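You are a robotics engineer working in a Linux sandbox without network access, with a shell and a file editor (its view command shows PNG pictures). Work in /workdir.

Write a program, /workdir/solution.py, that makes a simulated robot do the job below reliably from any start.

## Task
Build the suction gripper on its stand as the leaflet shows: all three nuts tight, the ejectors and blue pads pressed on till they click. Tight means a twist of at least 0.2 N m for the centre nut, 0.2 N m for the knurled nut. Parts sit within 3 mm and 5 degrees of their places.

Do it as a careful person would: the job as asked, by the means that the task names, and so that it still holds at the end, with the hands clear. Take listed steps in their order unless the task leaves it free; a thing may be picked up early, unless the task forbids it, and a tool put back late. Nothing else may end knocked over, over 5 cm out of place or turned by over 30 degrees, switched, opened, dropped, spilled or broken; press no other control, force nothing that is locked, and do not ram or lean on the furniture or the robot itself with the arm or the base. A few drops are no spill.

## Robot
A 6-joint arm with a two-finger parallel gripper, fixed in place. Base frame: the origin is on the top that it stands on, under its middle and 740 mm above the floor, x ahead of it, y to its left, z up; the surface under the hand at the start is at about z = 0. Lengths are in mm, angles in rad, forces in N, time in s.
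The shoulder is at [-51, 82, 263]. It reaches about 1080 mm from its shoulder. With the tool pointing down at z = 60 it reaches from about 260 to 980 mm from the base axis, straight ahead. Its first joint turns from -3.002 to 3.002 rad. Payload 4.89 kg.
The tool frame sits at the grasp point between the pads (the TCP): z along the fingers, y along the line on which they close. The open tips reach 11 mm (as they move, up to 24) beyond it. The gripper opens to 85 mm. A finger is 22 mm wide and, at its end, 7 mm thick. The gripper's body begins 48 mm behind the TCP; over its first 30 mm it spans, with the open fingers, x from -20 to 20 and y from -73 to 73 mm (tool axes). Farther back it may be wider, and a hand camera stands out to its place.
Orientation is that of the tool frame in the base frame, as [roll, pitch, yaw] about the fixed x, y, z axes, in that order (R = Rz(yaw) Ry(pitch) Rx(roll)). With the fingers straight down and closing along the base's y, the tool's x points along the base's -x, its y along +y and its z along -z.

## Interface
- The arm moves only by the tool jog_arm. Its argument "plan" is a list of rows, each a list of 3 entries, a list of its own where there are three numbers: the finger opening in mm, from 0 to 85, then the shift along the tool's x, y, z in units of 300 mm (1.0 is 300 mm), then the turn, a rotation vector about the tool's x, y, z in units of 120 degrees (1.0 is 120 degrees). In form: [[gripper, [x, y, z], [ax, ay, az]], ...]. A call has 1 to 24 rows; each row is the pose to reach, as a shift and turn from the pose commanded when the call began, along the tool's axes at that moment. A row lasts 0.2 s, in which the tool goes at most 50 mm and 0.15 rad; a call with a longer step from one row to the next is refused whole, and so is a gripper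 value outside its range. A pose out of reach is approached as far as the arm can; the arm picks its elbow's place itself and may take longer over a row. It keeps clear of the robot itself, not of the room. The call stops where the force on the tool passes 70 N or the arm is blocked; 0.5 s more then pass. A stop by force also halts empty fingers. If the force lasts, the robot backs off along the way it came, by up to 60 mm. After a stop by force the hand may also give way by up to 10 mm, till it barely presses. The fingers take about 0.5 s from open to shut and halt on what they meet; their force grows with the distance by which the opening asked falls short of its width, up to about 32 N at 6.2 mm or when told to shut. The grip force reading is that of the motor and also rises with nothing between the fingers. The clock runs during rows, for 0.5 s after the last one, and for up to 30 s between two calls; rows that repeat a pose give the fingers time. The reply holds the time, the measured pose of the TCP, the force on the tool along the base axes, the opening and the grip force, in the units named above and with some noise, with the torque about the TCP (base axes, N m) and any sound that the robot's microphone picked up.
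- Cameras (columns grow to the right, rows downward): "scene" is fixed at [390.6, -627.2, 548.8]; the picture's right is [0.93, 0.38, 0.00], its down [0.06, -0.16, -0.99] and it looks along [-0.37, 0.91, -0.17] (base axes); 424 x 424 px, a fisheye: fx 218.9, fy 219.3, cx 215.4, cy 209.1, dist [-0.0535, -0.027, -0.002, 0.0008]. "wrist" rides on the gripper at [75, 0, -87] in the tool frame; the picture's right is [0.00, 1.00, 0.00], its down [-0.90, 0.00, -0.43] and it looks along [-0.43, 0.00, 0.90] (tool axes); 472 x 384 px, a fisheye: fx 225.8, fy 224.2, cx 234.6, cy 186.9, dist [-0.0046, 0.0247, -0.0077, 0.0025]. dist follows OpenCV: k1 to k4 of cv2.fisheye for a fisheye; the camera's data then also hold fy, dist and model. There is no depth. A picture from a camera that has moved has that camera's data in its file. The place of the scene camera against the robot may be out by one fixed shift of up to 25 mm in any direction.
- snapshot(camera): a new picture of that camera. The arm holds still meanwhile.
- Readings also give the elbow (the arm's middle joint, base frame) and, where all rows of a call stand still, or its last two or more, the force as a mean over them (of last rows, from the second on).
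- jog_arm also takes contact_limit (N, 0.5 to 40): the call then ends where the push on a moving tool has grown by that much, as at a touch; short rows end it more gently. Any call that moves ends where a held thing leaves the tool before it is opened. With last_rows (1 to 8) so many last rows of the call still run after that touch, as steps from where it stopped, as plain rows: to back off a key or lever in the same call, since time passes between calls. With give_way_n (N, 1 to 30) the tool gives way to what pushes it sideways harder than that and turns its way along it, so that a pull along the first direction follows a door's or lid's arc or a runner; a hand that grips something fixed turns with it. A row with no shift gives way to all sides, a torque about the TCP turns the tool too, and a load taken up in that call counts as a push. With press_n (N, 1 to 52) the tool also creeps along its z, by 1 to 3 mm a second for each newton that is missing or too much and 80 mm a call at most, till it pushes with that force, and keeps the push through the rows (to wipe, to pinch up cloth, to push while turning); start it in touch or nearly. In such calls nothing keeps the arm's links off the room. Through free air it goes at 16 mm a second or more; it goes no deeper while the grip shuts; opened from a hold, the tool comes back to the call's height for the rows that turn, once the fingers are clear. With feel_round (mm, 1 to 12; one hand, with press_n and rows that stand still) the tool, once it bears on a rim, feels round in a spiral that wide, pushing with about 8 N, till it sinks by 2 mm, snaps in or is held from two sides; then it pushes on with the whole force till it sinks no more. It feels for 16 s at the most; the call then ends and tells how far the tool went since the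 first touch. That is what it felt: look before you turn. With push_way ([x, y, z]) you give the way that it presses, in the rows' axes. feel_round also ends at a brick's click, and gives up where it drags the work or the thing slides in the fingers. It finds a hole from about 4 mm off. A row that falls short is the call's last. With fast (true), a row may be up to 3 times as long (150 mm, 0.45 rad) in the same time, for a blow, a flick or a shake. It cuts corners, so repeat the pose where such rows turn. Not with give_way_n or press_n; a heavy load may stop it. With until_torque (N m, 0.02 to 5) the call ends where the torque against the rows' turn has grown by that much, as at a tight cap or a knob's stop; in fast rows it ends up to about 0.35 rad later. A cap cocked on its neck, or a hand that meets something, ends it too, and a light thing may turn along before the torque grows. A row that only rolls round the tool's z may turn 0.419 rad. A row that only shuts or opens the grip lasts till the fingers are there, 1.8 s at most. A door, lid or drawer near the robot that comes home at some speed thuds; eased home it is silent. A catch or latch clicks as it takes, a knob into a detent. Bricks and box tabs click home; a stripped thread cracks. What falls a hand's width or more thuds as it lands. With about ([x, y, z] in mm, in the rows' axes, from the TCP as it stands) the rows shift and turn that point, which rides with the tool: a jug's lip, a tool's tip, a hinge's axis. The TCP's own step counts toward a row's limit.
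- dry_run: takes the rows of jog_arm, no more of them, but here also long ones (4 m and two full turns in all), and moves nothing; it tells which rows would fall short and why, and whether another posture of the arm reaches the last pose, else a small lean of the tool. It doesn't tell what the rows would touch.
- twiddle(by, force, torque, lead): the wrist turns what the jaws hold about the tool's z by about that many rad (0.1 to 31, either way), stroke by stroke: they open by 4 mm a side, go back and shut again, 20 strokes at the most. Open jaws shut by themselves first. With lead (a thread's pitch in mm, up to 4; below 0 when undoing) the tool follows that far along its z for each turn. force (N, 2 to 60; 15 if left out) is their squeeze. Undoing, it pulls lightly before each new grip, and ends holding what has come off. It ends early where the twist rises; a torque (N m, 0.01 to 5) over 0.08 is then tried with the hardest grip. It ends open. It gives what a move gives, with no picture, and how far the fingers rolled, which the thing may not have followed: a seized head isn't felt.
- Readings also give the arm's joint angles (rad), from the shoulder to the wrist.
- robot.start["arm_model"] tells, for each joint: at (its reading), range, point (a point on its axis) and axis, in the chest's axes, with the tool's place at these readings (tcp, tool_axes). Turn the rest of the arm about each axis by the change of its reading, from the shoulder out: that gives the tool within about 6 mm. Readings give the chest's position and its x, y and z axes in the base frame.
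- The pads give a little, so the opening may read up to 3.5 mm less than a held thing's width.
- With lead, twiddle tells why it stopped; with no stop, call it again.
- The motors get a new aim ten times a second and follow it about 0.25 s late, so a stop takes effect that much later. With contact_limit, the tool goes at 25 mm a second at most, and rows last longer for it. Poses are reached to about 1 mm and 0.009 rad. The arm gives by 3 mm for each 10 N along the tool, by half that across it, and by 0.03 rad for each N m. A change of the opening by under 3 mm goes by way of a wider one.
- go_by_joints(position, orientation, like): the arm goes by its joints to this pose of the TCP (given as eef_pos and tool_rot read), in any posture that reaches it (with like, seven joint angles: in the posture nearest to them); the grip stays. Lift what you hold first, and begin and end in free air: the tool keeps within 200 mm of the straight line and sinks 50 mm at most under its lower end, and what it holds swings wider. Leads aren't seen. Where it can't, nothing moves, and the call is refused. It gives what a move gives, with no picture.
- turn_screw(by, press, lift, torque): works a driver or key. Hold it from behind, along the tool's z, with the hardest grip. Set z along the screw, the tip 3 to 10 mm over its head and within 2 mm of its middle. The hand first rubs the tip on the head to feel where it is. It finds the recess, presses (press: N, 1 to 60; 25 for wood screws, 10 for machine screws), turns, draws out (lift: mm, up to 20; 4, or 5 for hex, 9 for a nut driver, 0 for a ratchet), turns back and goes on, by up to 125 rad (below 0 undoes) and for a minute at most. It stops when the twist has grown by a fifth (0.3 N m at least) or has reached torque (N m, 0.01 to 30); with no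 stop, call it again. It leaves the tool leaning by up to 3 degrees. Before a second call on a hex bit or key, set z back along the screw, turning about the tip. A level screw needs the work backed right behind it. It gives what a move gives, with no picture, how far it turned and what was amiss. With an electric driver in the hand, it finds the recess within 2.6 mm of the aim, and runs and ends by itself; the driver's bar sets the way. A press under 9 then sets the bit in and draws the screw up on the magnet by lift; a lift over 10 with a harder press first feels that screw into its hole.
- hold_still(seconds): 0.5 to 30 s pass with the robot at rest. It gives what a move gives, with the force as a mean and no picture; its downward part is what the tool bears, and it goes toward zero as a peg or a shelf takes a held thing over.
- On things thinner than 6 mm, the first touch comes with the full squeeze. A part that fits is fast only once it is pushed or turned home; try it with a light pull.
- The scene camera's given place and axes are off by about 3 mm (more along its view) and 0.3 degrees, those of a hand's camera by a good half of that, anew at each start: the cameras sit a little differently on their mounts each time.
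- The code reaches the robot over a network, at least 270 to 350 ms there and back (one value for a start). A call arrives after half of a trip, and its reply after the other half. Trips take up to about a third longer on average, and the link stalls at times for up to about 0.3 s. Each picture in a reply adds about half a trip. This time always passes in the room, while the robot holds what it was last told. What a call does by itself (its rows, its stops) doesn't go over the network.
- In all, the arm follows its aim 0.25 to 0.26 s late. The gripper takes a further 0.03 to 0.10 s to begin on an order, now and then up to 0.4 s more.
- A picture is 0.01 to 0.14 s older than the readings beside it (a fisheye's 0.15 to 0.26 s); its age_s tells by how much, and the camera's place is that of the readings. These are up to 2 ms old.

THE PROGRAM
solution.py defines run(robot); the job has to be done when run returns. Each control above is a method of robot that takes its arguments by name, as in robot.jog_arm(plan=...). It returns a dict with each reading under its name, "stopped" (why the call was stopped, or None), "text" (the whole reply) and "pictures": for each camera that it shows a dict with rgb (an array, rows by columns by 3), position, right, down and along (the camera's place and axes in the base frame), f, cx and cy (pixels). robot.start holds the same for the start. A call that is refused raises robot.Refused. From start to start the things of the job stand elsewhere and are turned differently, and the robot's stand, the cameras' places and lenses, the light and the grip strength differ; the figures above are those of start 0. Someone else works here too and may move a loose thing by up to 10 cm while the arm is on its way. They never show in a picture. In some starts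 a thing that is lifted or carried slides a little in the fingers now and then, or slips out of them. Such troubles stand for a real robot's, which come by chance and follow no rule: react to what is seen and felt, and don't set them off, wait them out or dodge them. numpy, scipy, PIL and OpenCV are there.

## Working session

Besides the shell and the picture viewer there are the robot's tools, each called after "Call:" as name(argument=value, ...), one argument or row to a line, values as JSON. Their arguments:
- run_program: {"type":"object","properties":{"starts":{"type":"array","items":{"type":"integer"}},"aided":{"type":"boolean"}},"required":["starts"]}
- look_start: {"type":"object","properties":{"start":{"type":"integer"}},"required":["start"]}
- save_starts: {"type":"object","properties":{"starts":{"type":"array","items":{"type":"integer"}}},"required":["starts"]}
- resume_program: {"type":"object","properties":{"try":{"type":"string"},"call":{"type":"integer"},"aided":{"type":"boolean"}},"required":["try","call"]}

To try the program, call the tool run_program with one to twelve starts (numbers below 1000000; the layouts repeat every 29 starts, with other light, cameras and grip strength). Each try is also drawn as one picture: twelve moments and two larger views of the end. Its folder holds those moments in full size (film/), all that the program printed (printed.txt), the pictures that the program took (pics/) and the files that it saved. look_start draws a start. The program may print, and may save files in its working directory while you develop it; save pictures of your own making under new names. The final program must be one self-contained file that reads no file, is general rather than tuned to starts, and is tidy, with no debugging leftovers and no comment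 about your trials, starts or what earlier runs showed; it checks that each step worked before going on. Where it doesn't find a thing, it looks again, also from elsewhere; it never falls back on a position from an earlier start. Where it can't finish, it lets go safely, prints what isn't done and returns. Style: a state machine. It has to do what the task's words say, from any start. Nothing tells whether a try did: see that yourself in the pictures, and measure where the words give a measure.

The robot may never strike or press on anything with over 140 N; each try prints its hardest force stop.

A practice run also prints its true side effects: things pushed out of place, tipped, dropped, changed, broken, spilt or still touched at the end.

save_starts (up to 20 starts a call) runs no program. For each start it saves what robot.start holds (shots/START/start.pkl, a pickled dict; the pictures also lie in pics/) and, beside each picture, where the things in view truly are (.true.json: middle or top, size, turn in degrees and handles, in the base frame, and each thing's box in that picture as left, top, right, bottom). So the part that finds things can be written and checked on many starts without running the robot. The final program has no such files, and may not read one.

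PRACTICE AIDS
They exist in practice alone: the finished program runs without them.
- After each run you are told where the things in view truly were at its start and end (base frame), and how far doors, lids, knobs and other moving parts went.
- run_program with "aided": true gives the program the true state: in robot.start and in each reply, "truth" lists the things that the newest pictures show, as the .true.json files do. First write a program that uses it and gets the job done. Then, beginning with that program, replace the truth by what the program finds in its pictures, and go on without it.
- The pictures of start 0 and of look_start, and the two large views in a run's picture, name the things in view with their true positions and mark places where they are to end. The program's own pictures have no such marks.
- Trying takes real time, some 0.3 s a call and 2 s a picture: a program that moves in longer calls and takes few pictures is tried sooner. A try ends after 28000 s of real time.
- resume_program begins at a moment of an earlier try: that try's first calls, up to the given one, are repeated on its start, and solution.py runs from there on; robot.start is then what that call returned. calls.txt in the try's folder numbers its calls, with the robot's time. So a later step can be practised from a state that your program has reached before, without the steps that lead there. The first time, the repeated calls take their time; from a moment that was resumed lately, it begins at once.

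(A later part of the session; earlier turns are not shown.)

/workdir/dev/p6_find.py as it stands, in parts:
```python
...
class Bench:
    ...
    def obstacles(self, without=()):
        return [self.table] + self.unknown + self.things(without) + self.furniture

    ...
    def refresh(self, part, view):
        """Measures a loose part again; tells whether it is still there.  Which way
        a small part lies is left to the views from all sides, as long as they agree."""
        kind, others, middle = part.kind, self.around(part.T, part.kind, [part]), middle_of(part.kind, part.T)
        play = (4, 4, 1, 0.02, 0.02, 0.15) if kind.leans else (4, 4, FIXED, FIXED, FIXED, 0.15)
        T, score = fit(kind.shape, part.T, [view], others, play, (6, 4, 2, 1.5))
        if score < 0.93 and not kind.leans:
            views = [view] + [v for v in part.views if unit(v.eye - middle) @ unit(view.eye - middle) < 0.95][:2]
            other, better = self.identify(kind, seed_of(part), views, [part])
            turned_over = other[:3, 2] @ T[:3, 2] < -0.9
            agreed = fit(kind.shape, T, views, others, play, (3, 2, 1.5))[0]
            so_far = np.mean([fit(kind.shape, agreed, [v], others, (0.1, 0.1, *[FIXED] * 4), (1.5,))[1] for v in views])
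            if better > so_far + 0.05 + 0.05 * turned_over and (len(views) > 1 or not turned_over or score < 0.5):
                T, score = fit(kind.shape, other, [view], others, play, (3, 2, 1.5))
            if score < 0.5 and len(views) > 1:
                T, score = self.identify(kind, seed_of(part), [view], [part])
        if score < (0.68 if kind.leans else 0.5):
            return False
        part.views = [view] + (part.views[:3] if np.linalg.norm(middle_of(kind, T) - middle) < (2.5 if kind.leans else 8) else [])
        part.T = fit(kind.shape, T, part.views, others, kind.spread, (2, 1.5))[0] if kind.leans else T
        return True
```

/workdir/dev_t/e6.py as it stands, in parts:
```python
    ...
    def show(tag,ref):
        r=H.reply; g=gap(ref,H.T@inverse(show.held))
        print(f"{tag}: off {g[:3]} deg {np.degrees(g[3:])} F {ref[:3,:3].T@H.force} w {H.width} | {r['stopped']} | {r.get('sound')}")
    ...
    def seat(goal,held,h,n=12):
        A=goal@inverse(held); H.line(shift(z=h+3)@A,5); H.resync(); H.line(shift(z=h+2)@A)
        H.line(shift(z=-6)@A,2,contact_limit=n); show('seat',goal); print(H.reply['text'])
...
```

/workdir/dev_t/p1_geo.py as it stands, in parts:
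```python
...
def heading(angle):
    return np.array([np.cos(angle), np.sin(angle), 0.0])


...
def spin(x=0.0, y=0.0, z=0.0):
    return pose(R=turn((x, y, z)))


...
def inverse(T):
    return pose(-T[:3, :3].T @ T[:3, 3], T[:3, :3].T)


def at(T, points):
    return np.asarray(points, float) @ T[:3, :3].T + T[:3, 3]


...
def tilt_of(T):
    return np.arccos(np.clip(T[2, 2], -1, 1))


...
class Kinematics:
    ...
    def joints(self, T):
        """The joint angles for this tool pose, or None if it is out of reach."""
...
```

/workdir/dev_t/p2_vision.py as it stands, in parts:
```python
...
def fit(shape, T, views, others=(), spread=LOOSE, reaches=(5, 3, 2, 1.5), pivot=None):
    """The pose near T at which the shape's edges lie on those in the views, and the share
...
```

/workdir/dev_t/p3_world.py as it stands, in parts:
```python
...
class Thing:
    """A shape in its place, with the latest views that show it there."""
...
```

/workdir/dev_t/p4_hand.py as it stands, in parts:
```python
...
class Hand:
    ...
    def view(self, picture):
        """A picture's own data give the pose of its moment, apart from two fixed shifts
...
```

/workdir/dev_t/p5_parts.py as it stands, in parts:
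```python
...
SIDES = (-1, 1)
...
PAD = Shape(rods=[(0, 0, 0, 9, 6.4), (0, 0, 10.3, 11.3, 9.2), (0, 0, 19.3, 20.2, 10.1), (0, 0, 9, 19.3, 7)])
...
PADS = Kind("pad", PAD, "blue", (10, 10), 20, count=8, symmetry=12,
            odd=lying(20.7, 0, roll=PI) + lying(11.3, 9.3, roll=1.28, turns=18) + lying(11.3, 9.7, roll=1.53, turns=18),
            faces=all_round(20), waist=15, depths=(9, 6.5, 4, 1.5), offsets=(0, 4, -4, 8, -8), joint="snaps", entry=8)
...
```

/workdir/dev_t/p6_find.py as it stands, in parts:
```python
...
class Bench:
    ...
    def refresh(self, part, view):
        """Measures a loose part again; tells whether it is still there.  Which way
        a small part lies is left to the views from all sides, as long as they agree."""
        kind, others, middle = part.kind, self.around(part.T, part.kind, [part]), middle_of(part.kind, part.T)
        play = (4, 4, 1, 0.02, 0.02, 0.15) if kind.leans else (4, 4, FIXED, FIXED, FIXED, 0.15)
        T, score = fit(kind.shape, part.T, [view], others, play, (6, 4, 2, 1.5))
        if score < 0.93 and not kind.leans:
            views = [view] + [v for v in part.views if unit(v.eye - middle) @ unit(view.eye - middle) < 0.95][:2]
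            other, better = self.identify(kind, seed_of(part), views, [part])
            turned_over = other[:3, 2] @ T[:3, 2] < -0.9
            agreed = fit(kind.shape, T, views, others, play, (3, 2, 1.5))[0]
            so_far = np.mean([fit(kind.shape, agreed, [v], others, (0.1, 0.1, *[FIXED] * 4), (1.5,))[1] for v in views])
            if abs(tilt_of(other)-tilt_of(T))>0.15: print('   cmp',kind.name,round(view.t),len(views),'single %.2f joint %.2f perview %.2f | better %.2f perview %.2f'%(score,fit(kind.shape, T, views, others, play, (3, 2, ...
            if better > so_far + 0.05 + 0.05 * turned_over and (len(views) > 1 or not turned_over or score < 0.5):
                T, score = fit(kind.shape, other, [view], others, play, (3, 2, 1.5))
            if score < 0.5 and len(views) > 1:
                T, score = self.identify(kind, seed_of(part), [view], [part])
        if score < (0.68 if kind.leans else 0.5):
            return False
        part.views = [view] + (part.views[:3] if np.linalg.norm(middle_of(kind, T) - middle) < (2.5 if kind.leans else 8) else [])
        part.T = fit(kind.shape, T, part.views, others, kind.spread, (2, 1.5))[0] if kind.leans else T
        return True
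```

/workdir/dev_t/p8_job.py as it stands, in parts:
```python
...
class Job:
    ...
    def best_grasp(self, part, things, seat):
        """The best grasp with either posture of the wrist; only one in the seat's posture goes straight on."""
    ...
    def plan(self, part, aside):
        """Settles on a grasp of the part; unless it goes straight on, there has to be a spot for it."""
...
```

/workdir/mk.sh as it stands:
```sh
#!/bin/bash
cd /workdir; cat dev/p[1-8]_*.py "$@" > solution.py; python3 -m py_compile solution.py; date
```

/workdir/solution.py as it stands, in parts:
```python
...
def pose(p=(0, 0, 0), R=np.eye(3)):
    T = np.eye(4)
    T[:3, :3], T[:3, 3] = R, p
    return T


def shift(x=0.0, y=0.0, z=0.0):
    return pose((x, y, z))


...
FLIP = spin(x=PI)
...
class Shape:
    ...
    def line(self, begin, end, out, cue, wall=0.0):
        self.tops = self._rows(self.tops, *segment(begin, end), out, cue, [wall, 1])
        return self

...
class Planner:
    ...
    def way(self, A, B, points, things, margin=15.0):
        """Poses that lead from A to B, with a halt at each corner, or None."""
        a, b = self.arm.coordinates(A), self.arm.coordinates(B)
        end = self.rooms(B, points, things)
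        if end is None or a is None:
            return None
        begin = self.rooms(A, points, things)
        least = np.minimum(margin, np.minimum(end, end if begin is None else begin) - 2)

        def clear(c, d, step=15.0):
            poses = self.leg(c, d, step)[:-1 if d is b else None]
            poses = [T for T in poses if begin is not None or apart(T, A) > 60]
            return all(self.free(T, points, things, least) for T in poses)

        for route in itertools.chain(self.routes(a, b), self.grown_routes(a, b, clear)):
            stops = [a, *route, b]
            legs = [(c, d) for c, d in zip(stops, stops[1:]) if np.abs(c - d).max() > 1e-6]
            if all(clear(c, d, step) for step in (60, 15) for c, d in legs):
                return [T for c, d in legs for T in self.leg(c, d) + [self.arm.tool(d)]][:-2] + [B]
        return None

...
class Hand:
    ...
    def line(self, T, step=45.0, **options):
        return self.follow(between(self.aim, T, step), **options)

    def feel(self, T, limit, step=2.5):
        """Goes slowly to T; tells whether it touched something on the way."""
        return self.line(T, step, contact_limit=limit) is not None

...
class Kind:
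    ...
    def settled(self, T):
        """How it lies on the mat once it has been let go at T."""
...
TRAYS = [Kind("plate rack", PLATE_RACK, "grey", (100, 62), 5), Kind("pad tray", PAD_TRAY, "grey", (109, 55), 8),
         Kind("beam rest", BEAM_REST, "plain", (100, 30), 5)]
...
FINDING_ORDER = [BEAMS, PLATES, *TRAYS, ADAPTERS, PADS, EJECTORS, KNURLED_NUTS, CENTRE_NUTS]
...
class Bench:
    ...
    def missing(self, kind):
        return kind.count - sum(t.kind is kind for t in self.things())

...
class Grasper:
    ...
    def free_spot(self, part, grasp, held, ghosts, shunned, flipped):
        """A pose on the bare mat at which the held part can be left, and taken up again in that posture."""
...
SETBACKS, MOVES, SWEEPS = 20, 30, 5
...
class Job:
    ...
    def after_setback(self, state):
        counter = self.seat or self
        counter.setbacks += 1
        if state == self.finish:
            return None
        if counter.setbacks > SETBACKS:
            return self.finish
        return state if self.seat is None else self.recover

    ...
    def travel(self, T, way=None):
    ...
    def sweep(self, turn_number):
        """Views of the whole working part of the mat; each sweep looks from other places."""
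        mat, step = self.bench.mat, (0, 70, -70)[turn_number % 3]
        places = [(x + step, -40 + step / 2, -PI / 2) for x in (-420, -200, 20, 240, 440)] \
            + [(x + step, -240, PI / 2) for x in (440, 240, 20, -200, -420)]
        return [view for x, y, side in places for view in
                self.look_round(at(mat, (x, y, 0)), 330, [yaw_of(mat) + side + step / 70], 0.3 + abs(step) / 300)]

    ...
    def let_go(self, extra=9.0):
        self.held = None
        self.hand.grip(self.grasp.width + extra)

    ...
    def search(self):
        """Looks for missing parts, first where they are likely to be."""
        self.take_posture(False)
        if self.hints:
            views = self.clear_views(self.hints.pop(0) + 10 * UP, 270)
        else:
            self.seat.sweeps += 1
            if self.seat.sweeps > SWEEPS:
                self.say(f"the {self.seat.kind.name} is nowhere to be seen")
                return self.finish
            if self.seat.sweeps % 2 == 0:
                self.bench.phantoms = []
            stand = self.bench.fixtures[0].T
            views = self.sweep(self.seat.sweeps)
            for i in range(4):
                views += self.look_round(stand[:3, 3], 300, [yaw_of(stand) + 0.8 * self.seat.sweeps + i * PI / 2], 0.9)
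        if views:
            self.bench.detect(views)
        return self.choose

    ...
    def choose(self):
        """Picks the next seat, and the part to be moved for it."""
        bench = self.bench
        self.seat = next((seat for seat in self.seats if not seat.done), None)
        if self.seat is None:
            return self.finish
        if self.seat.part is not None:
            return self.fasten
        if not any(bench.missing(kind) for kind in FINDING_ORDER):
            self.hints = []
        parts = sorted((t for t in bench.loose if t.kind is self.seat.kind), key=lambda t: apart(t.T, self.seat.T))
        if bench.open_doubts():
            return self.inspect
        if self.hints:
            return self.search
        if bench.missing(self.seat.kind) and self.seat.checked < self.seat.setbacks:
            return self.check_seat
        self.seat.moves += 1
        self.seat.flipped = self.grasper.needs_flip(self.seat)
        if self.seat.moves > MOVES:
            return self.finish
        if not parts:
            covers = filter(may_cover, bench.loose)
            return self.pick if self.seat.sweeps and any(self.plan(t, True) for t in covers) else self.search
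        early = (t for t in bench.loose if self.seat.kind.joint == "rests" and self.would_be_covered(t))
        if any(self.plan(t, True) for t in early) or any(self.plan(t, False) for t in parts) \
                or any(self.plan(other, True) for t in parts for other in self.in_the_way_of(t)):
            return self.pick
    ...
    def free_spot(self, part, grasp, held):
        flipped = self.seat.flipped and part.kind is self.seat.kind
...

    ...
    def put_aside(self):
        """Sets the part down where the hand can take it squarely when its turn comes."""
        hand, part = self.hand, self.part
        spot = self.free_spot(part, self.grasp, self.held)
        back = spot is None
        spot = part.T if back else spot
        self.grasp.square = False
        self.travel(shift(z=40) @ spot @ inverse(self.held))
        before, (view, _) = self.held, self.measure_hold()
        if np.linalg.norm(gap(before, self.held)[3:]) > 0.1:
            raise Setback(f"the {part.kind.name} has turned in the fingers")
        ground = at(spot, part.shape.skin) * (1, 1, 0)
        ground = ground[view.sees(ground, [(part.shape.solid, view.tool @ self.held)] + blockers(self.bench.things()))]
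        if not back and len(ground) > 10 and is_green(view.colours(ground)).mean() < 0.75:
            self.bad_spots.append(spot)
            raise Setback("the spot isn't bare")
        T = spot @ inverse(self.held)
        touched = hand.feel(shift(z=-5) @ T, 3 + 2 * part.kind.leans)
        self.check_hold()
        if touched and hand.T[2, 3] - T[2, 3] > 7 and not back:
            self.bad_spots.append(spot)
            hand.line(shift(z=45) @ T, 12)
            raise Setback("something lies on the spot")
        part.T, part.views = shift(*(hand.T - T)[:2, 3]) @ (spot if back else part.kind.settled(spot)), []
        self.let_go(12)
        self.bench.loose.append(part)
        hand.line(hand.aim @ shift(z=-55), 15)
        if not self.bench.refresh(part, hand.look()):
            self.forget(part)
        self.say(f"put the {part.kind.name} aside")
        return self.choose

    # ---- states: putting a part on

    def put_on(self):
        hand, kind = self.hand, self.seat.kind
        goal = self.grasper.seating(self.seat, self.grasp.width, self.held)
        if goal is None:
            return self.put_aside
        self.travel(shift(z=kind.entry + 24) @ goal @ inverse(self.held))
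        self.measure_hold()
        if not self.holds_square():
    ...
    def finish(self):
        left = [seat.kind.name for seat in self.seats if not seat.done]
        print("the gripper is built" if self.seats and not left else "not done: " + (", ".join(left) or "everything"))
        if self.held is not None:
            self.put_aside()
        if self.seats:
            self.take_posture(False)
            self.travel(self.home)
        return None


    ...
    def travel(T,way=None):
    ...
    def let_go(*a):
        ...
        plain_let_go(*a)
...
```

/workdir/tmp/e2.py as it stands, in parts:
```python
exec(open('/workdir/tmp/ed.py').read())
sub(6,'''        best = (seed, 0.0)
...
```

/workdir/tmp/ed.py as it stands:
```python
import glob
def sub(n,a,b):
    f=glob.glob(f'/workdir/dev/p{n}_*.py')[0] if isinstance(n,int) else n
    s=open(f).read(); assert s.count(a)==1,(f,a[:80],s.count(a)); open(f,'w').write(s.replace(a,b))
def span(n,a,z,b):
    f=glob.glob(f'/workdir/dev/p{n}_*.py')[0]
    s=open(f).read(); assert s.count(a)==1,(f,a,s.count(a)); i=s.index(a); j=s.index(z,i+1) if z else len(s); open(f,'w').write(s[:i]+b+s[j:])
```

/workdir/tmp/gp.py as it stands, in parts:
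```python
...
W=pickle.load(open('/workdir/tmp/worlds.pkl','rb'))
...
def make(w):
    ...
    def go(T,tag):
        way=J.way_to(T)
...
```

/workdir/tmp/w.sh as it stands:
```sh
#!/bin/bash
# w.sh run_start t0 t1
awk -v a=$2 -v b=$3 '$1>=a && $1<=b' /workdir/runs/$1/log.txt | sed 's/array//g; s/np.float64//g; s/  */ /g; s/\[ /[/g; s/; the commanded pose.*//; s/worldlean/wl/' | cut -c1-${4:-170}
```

```bash
cd /workdir && export OMP_NUM_THREADS=1 && sed -n '/def refresh/,$p' dev/p6_find.py && rm -rf dev_t && cp -r dev dev_t && python - <<'E'
s=open('/workdir/dev_t/p6_find.py').read()
a="            if better > so_far + 0.05"
s=s.replace(a,"""            if abs(tilt_of(other)-tilt_of(T))>0.15: print('   cmp',kind.name,round(view.t),len(views),'single %.2f joint %.2f perview %.2f | better %.2f perview %.2f'%(score,fit(kind.shape, T, views, others, play, (3, 2, 1.5))[1],so_far,better,np.mean([fit(kind.shape, other, [v], others, (0.1, 0.1, *[FIXED] * 4), (1.5,))[1] for v in views])),'tilt',round(np.degrees(tilt_of(T))),'->',round(np.degrees(tilt_of(other))),'true',tr[2],flush=True)
"""+a)
open('/workdir/dev_t/p6_find.py','w').write(s)
E
R1=$(ls runs | grep -E '^029'); R2=$(ls runs | grep -E '^030' | grep -v 'start8$'); python tmp/rf.py dev_t $R1 > tmp/r1.txt 2>&1 & python tmp/rf.py dev_t $R2 > tmp/r2.txt 2>&1; wait; cat tmp/r1.txt tmp/r2.txt | grep cmp | cut -c1-140 | head -90
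```

```text
    def refresh(self, part, view):
        """Measures a loose part again; tells whether it is still there.  Which way
        a small part lies is left to the views from all sides, as long as they agree."""
        kind, others, middle = part.kind, self.around(part.T, part.kind, [part]), middle_of(part.kind, part.T)
        play = (4, 4, 1, 0.02, 0.02, 0.15) if kind.leans else (4, 4, FIXED, FIXED, FIXED, 0.15)
        T, score = fit(kind.shape, part.T, [view], others, play, (6, 4, 2, 1.5))
        if score < 0.93 and not kind.leans:
            views = [view] + [v for v in part.views if unit(v.eye - middle) @ unit(view.eye - middle) < 0.95][:2]
            other, better = self.identify(kind, seed_of(part), views, [part])
            turned_over = other[:3, 2] @ T[:3, 2] < -0.9
            agreed = fit(kind.shape, T, views, others, play, (3, 2, 1.5))[0]
            so_far = np.mean([fit(kind.shape, agreed, [v], others, (0.1, 0.1, *[FIXED] * 4), (1.5,))[1] for v in views])
            if better > so_far + 0.05 + 0.05 * turned_over and (len(views) > 1 or not turned_over or score < 0.5):
                T, score = fit(kind.shape, other, [view], others, play, (3, 2, 1.5))
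            if score < 0.5 and len(views) > 1:
                T, score = self.identify(kind, seed_of(part), [view], [part])
        if score < (0.68 if kind.leans else 0.5):
            return False
        part.views = [view] + (part.views[:3] if np.linalg.norm(middle_of(kind, T) - middle) < (2.5 if kind.leans else 8) else [])
        part.T = fit(kind.shape, T, part.views, others, kind.spread, (2, 1.5))[0] if kind.leans else T
        return True
   cmp knurled nut 674 1 single 0.76 joint 0.76 perview 0.76 | better 0.77 perview 0.89 tilt 0 -> 41 true 0
   cmp pad 1474 3 single 0.75 joint 0.69 perview 0.44 | better 0.85 perview 0.63 tilt 88 -> 70 true 72
   cmp knurled nut 928 3 single 0.43 joint 0.62 perview 0.63 | better 0.91 perview 0.95 tilt 90 -> 41 true 42
   cmp pad 294 3 single 0.78 joint 0.45 perview 0.47 | better 0.97 perview 0.99 tilt 11 -> 0 true 0
   cmp knurled nut 1391 1 single 0.42 joint 0.42 perview 0.42 | better 0.50 perview 0.62 tilt 90 -> 10 true 90
   cmp knurled nut 1451 1 single 0.40 joint 0.41 perview 0.41 | better 0.43 perview 0.42 tilt 90 -> 0 true 90
   cmp knurled nut 1512 1 single 0.48 joint 0.48 perview 0.48 | better 0.45 perview 0.60 tilt 90 -> 13 true 90
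   cmp knurled nut 1570 1 single 0.38 joint 0.35 perview 0.35 | better 0.39 perview 0.53 tilt 90 -> 179 true 90
   cmp knurled nut 1625 1 single 0.38 joint 0.39 perview 0.39 | better 0.31 perview 0.33 tilt 90 -> 0 true 90
   cmp knurled nut 1677 1 single 0.34 joint 0.39 perview 0.38 | better 0.39 perview 0.49 tilt 90 -> 180 true 90
   cmp knurled nut 1728 1 single 0.46 joint 0.46 perview 0.46 | better 0.37 perview 0.41 tilt 90 -> 0 true 90
   cmp knurled nut 1784 1 single 0.78 joint 0.78 perview 0.78 | better 0.74 perview 0.84 tilt 90 -> 41 true 90
   cmp pad 2448 1 single 0.00 joint 0.00 perview 0.00 | better 0.41 perview 0.45 tilt 0 -> 73 true 74
   cmp pad 2587 1 single 0.53 joint 0.54 perview 0.54 | better 0.55 perview 0.58 tilt 90 -> 73 true 73
   cmp pad 2593 2 single 0.59 joint 0.54 perview 0.55 | better 0.70 perview 0.77 tilt 90 -> 73 true 73
   cmp ejector 1855 3 single 0.93 joint 0.77 perview 0.79 | better 0.79 perview 0.83 tilt 0 -> 90 true 0
   cmp ejector 2155 3 single 0.19 joint 0.39 perview 0.45 | better 0.74 perview 0.87 tilt 96 -> 15 true 15
   cmp ejector 2226 1 single 0.61 joint 0.60 perview 0.59 | better 0.87 perview 0.91 tilt 101 -> 90 true 90
   cmp knurled nut 964 2 single 0.88 joint 0.75 perview 0.86 | better 0.86 perview 0.92 tilt 0 -> 41 true 0
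   cmp knurled nut 969 3 single 0.82 joint 0.74 perview 0.83 | better 0.84 perview 0.91 tilt 0 -> 41 true 0
   cmp knurled nut 1154 3 single 0.89 joint 0.76 perview 0.80 | better 0.73 perview 0.73 tilt 180 -> 0 true 180
   cmp pad 275 1 single 0.37 joint 0.39 perview 0.37 | better 0.95 perview 0.99 tilt 0 -> 73 true 72
   cmp centre nut 702 2 single 0.60 joint 0.46 perview 0.47 | better 0.54 perview 0.57 tilt 90 -> 41 true 90
   cmp centre nut 715 3 single 0.59 joint 0.51 perview 0.53 | better 0.51 perview 0.55 tilt 90 -> 41 true 90
   cmp pad 1739 1 single 0.22 joint 0.22 perview 0.21 | better 0.56 perview 0.57 tilt 90 -> 73 true 74
   cmp pad 212 2 single 0.63 joint 0.34 perview 0.39 | better 0.42 perview 0.46 tilt 88 -> 180 true 110
   cmp pad 250 3 single 0.35 joint 0.34 perview 0.30 | better 0.56 perview 0.68 tilt 88 -> 104 true 110
   cmp knurled nut 188 1 single 0.58 joint 0.59 perview 0.55 | better 1.00 perview 1.00 tilt 41 -> 0 true 0
   cmp knurled nut 575 2 single 0.89 joint 0.80 perview 0.59 | better 0.81 perview 0.60 tilt 0 -> 41 true 0
```

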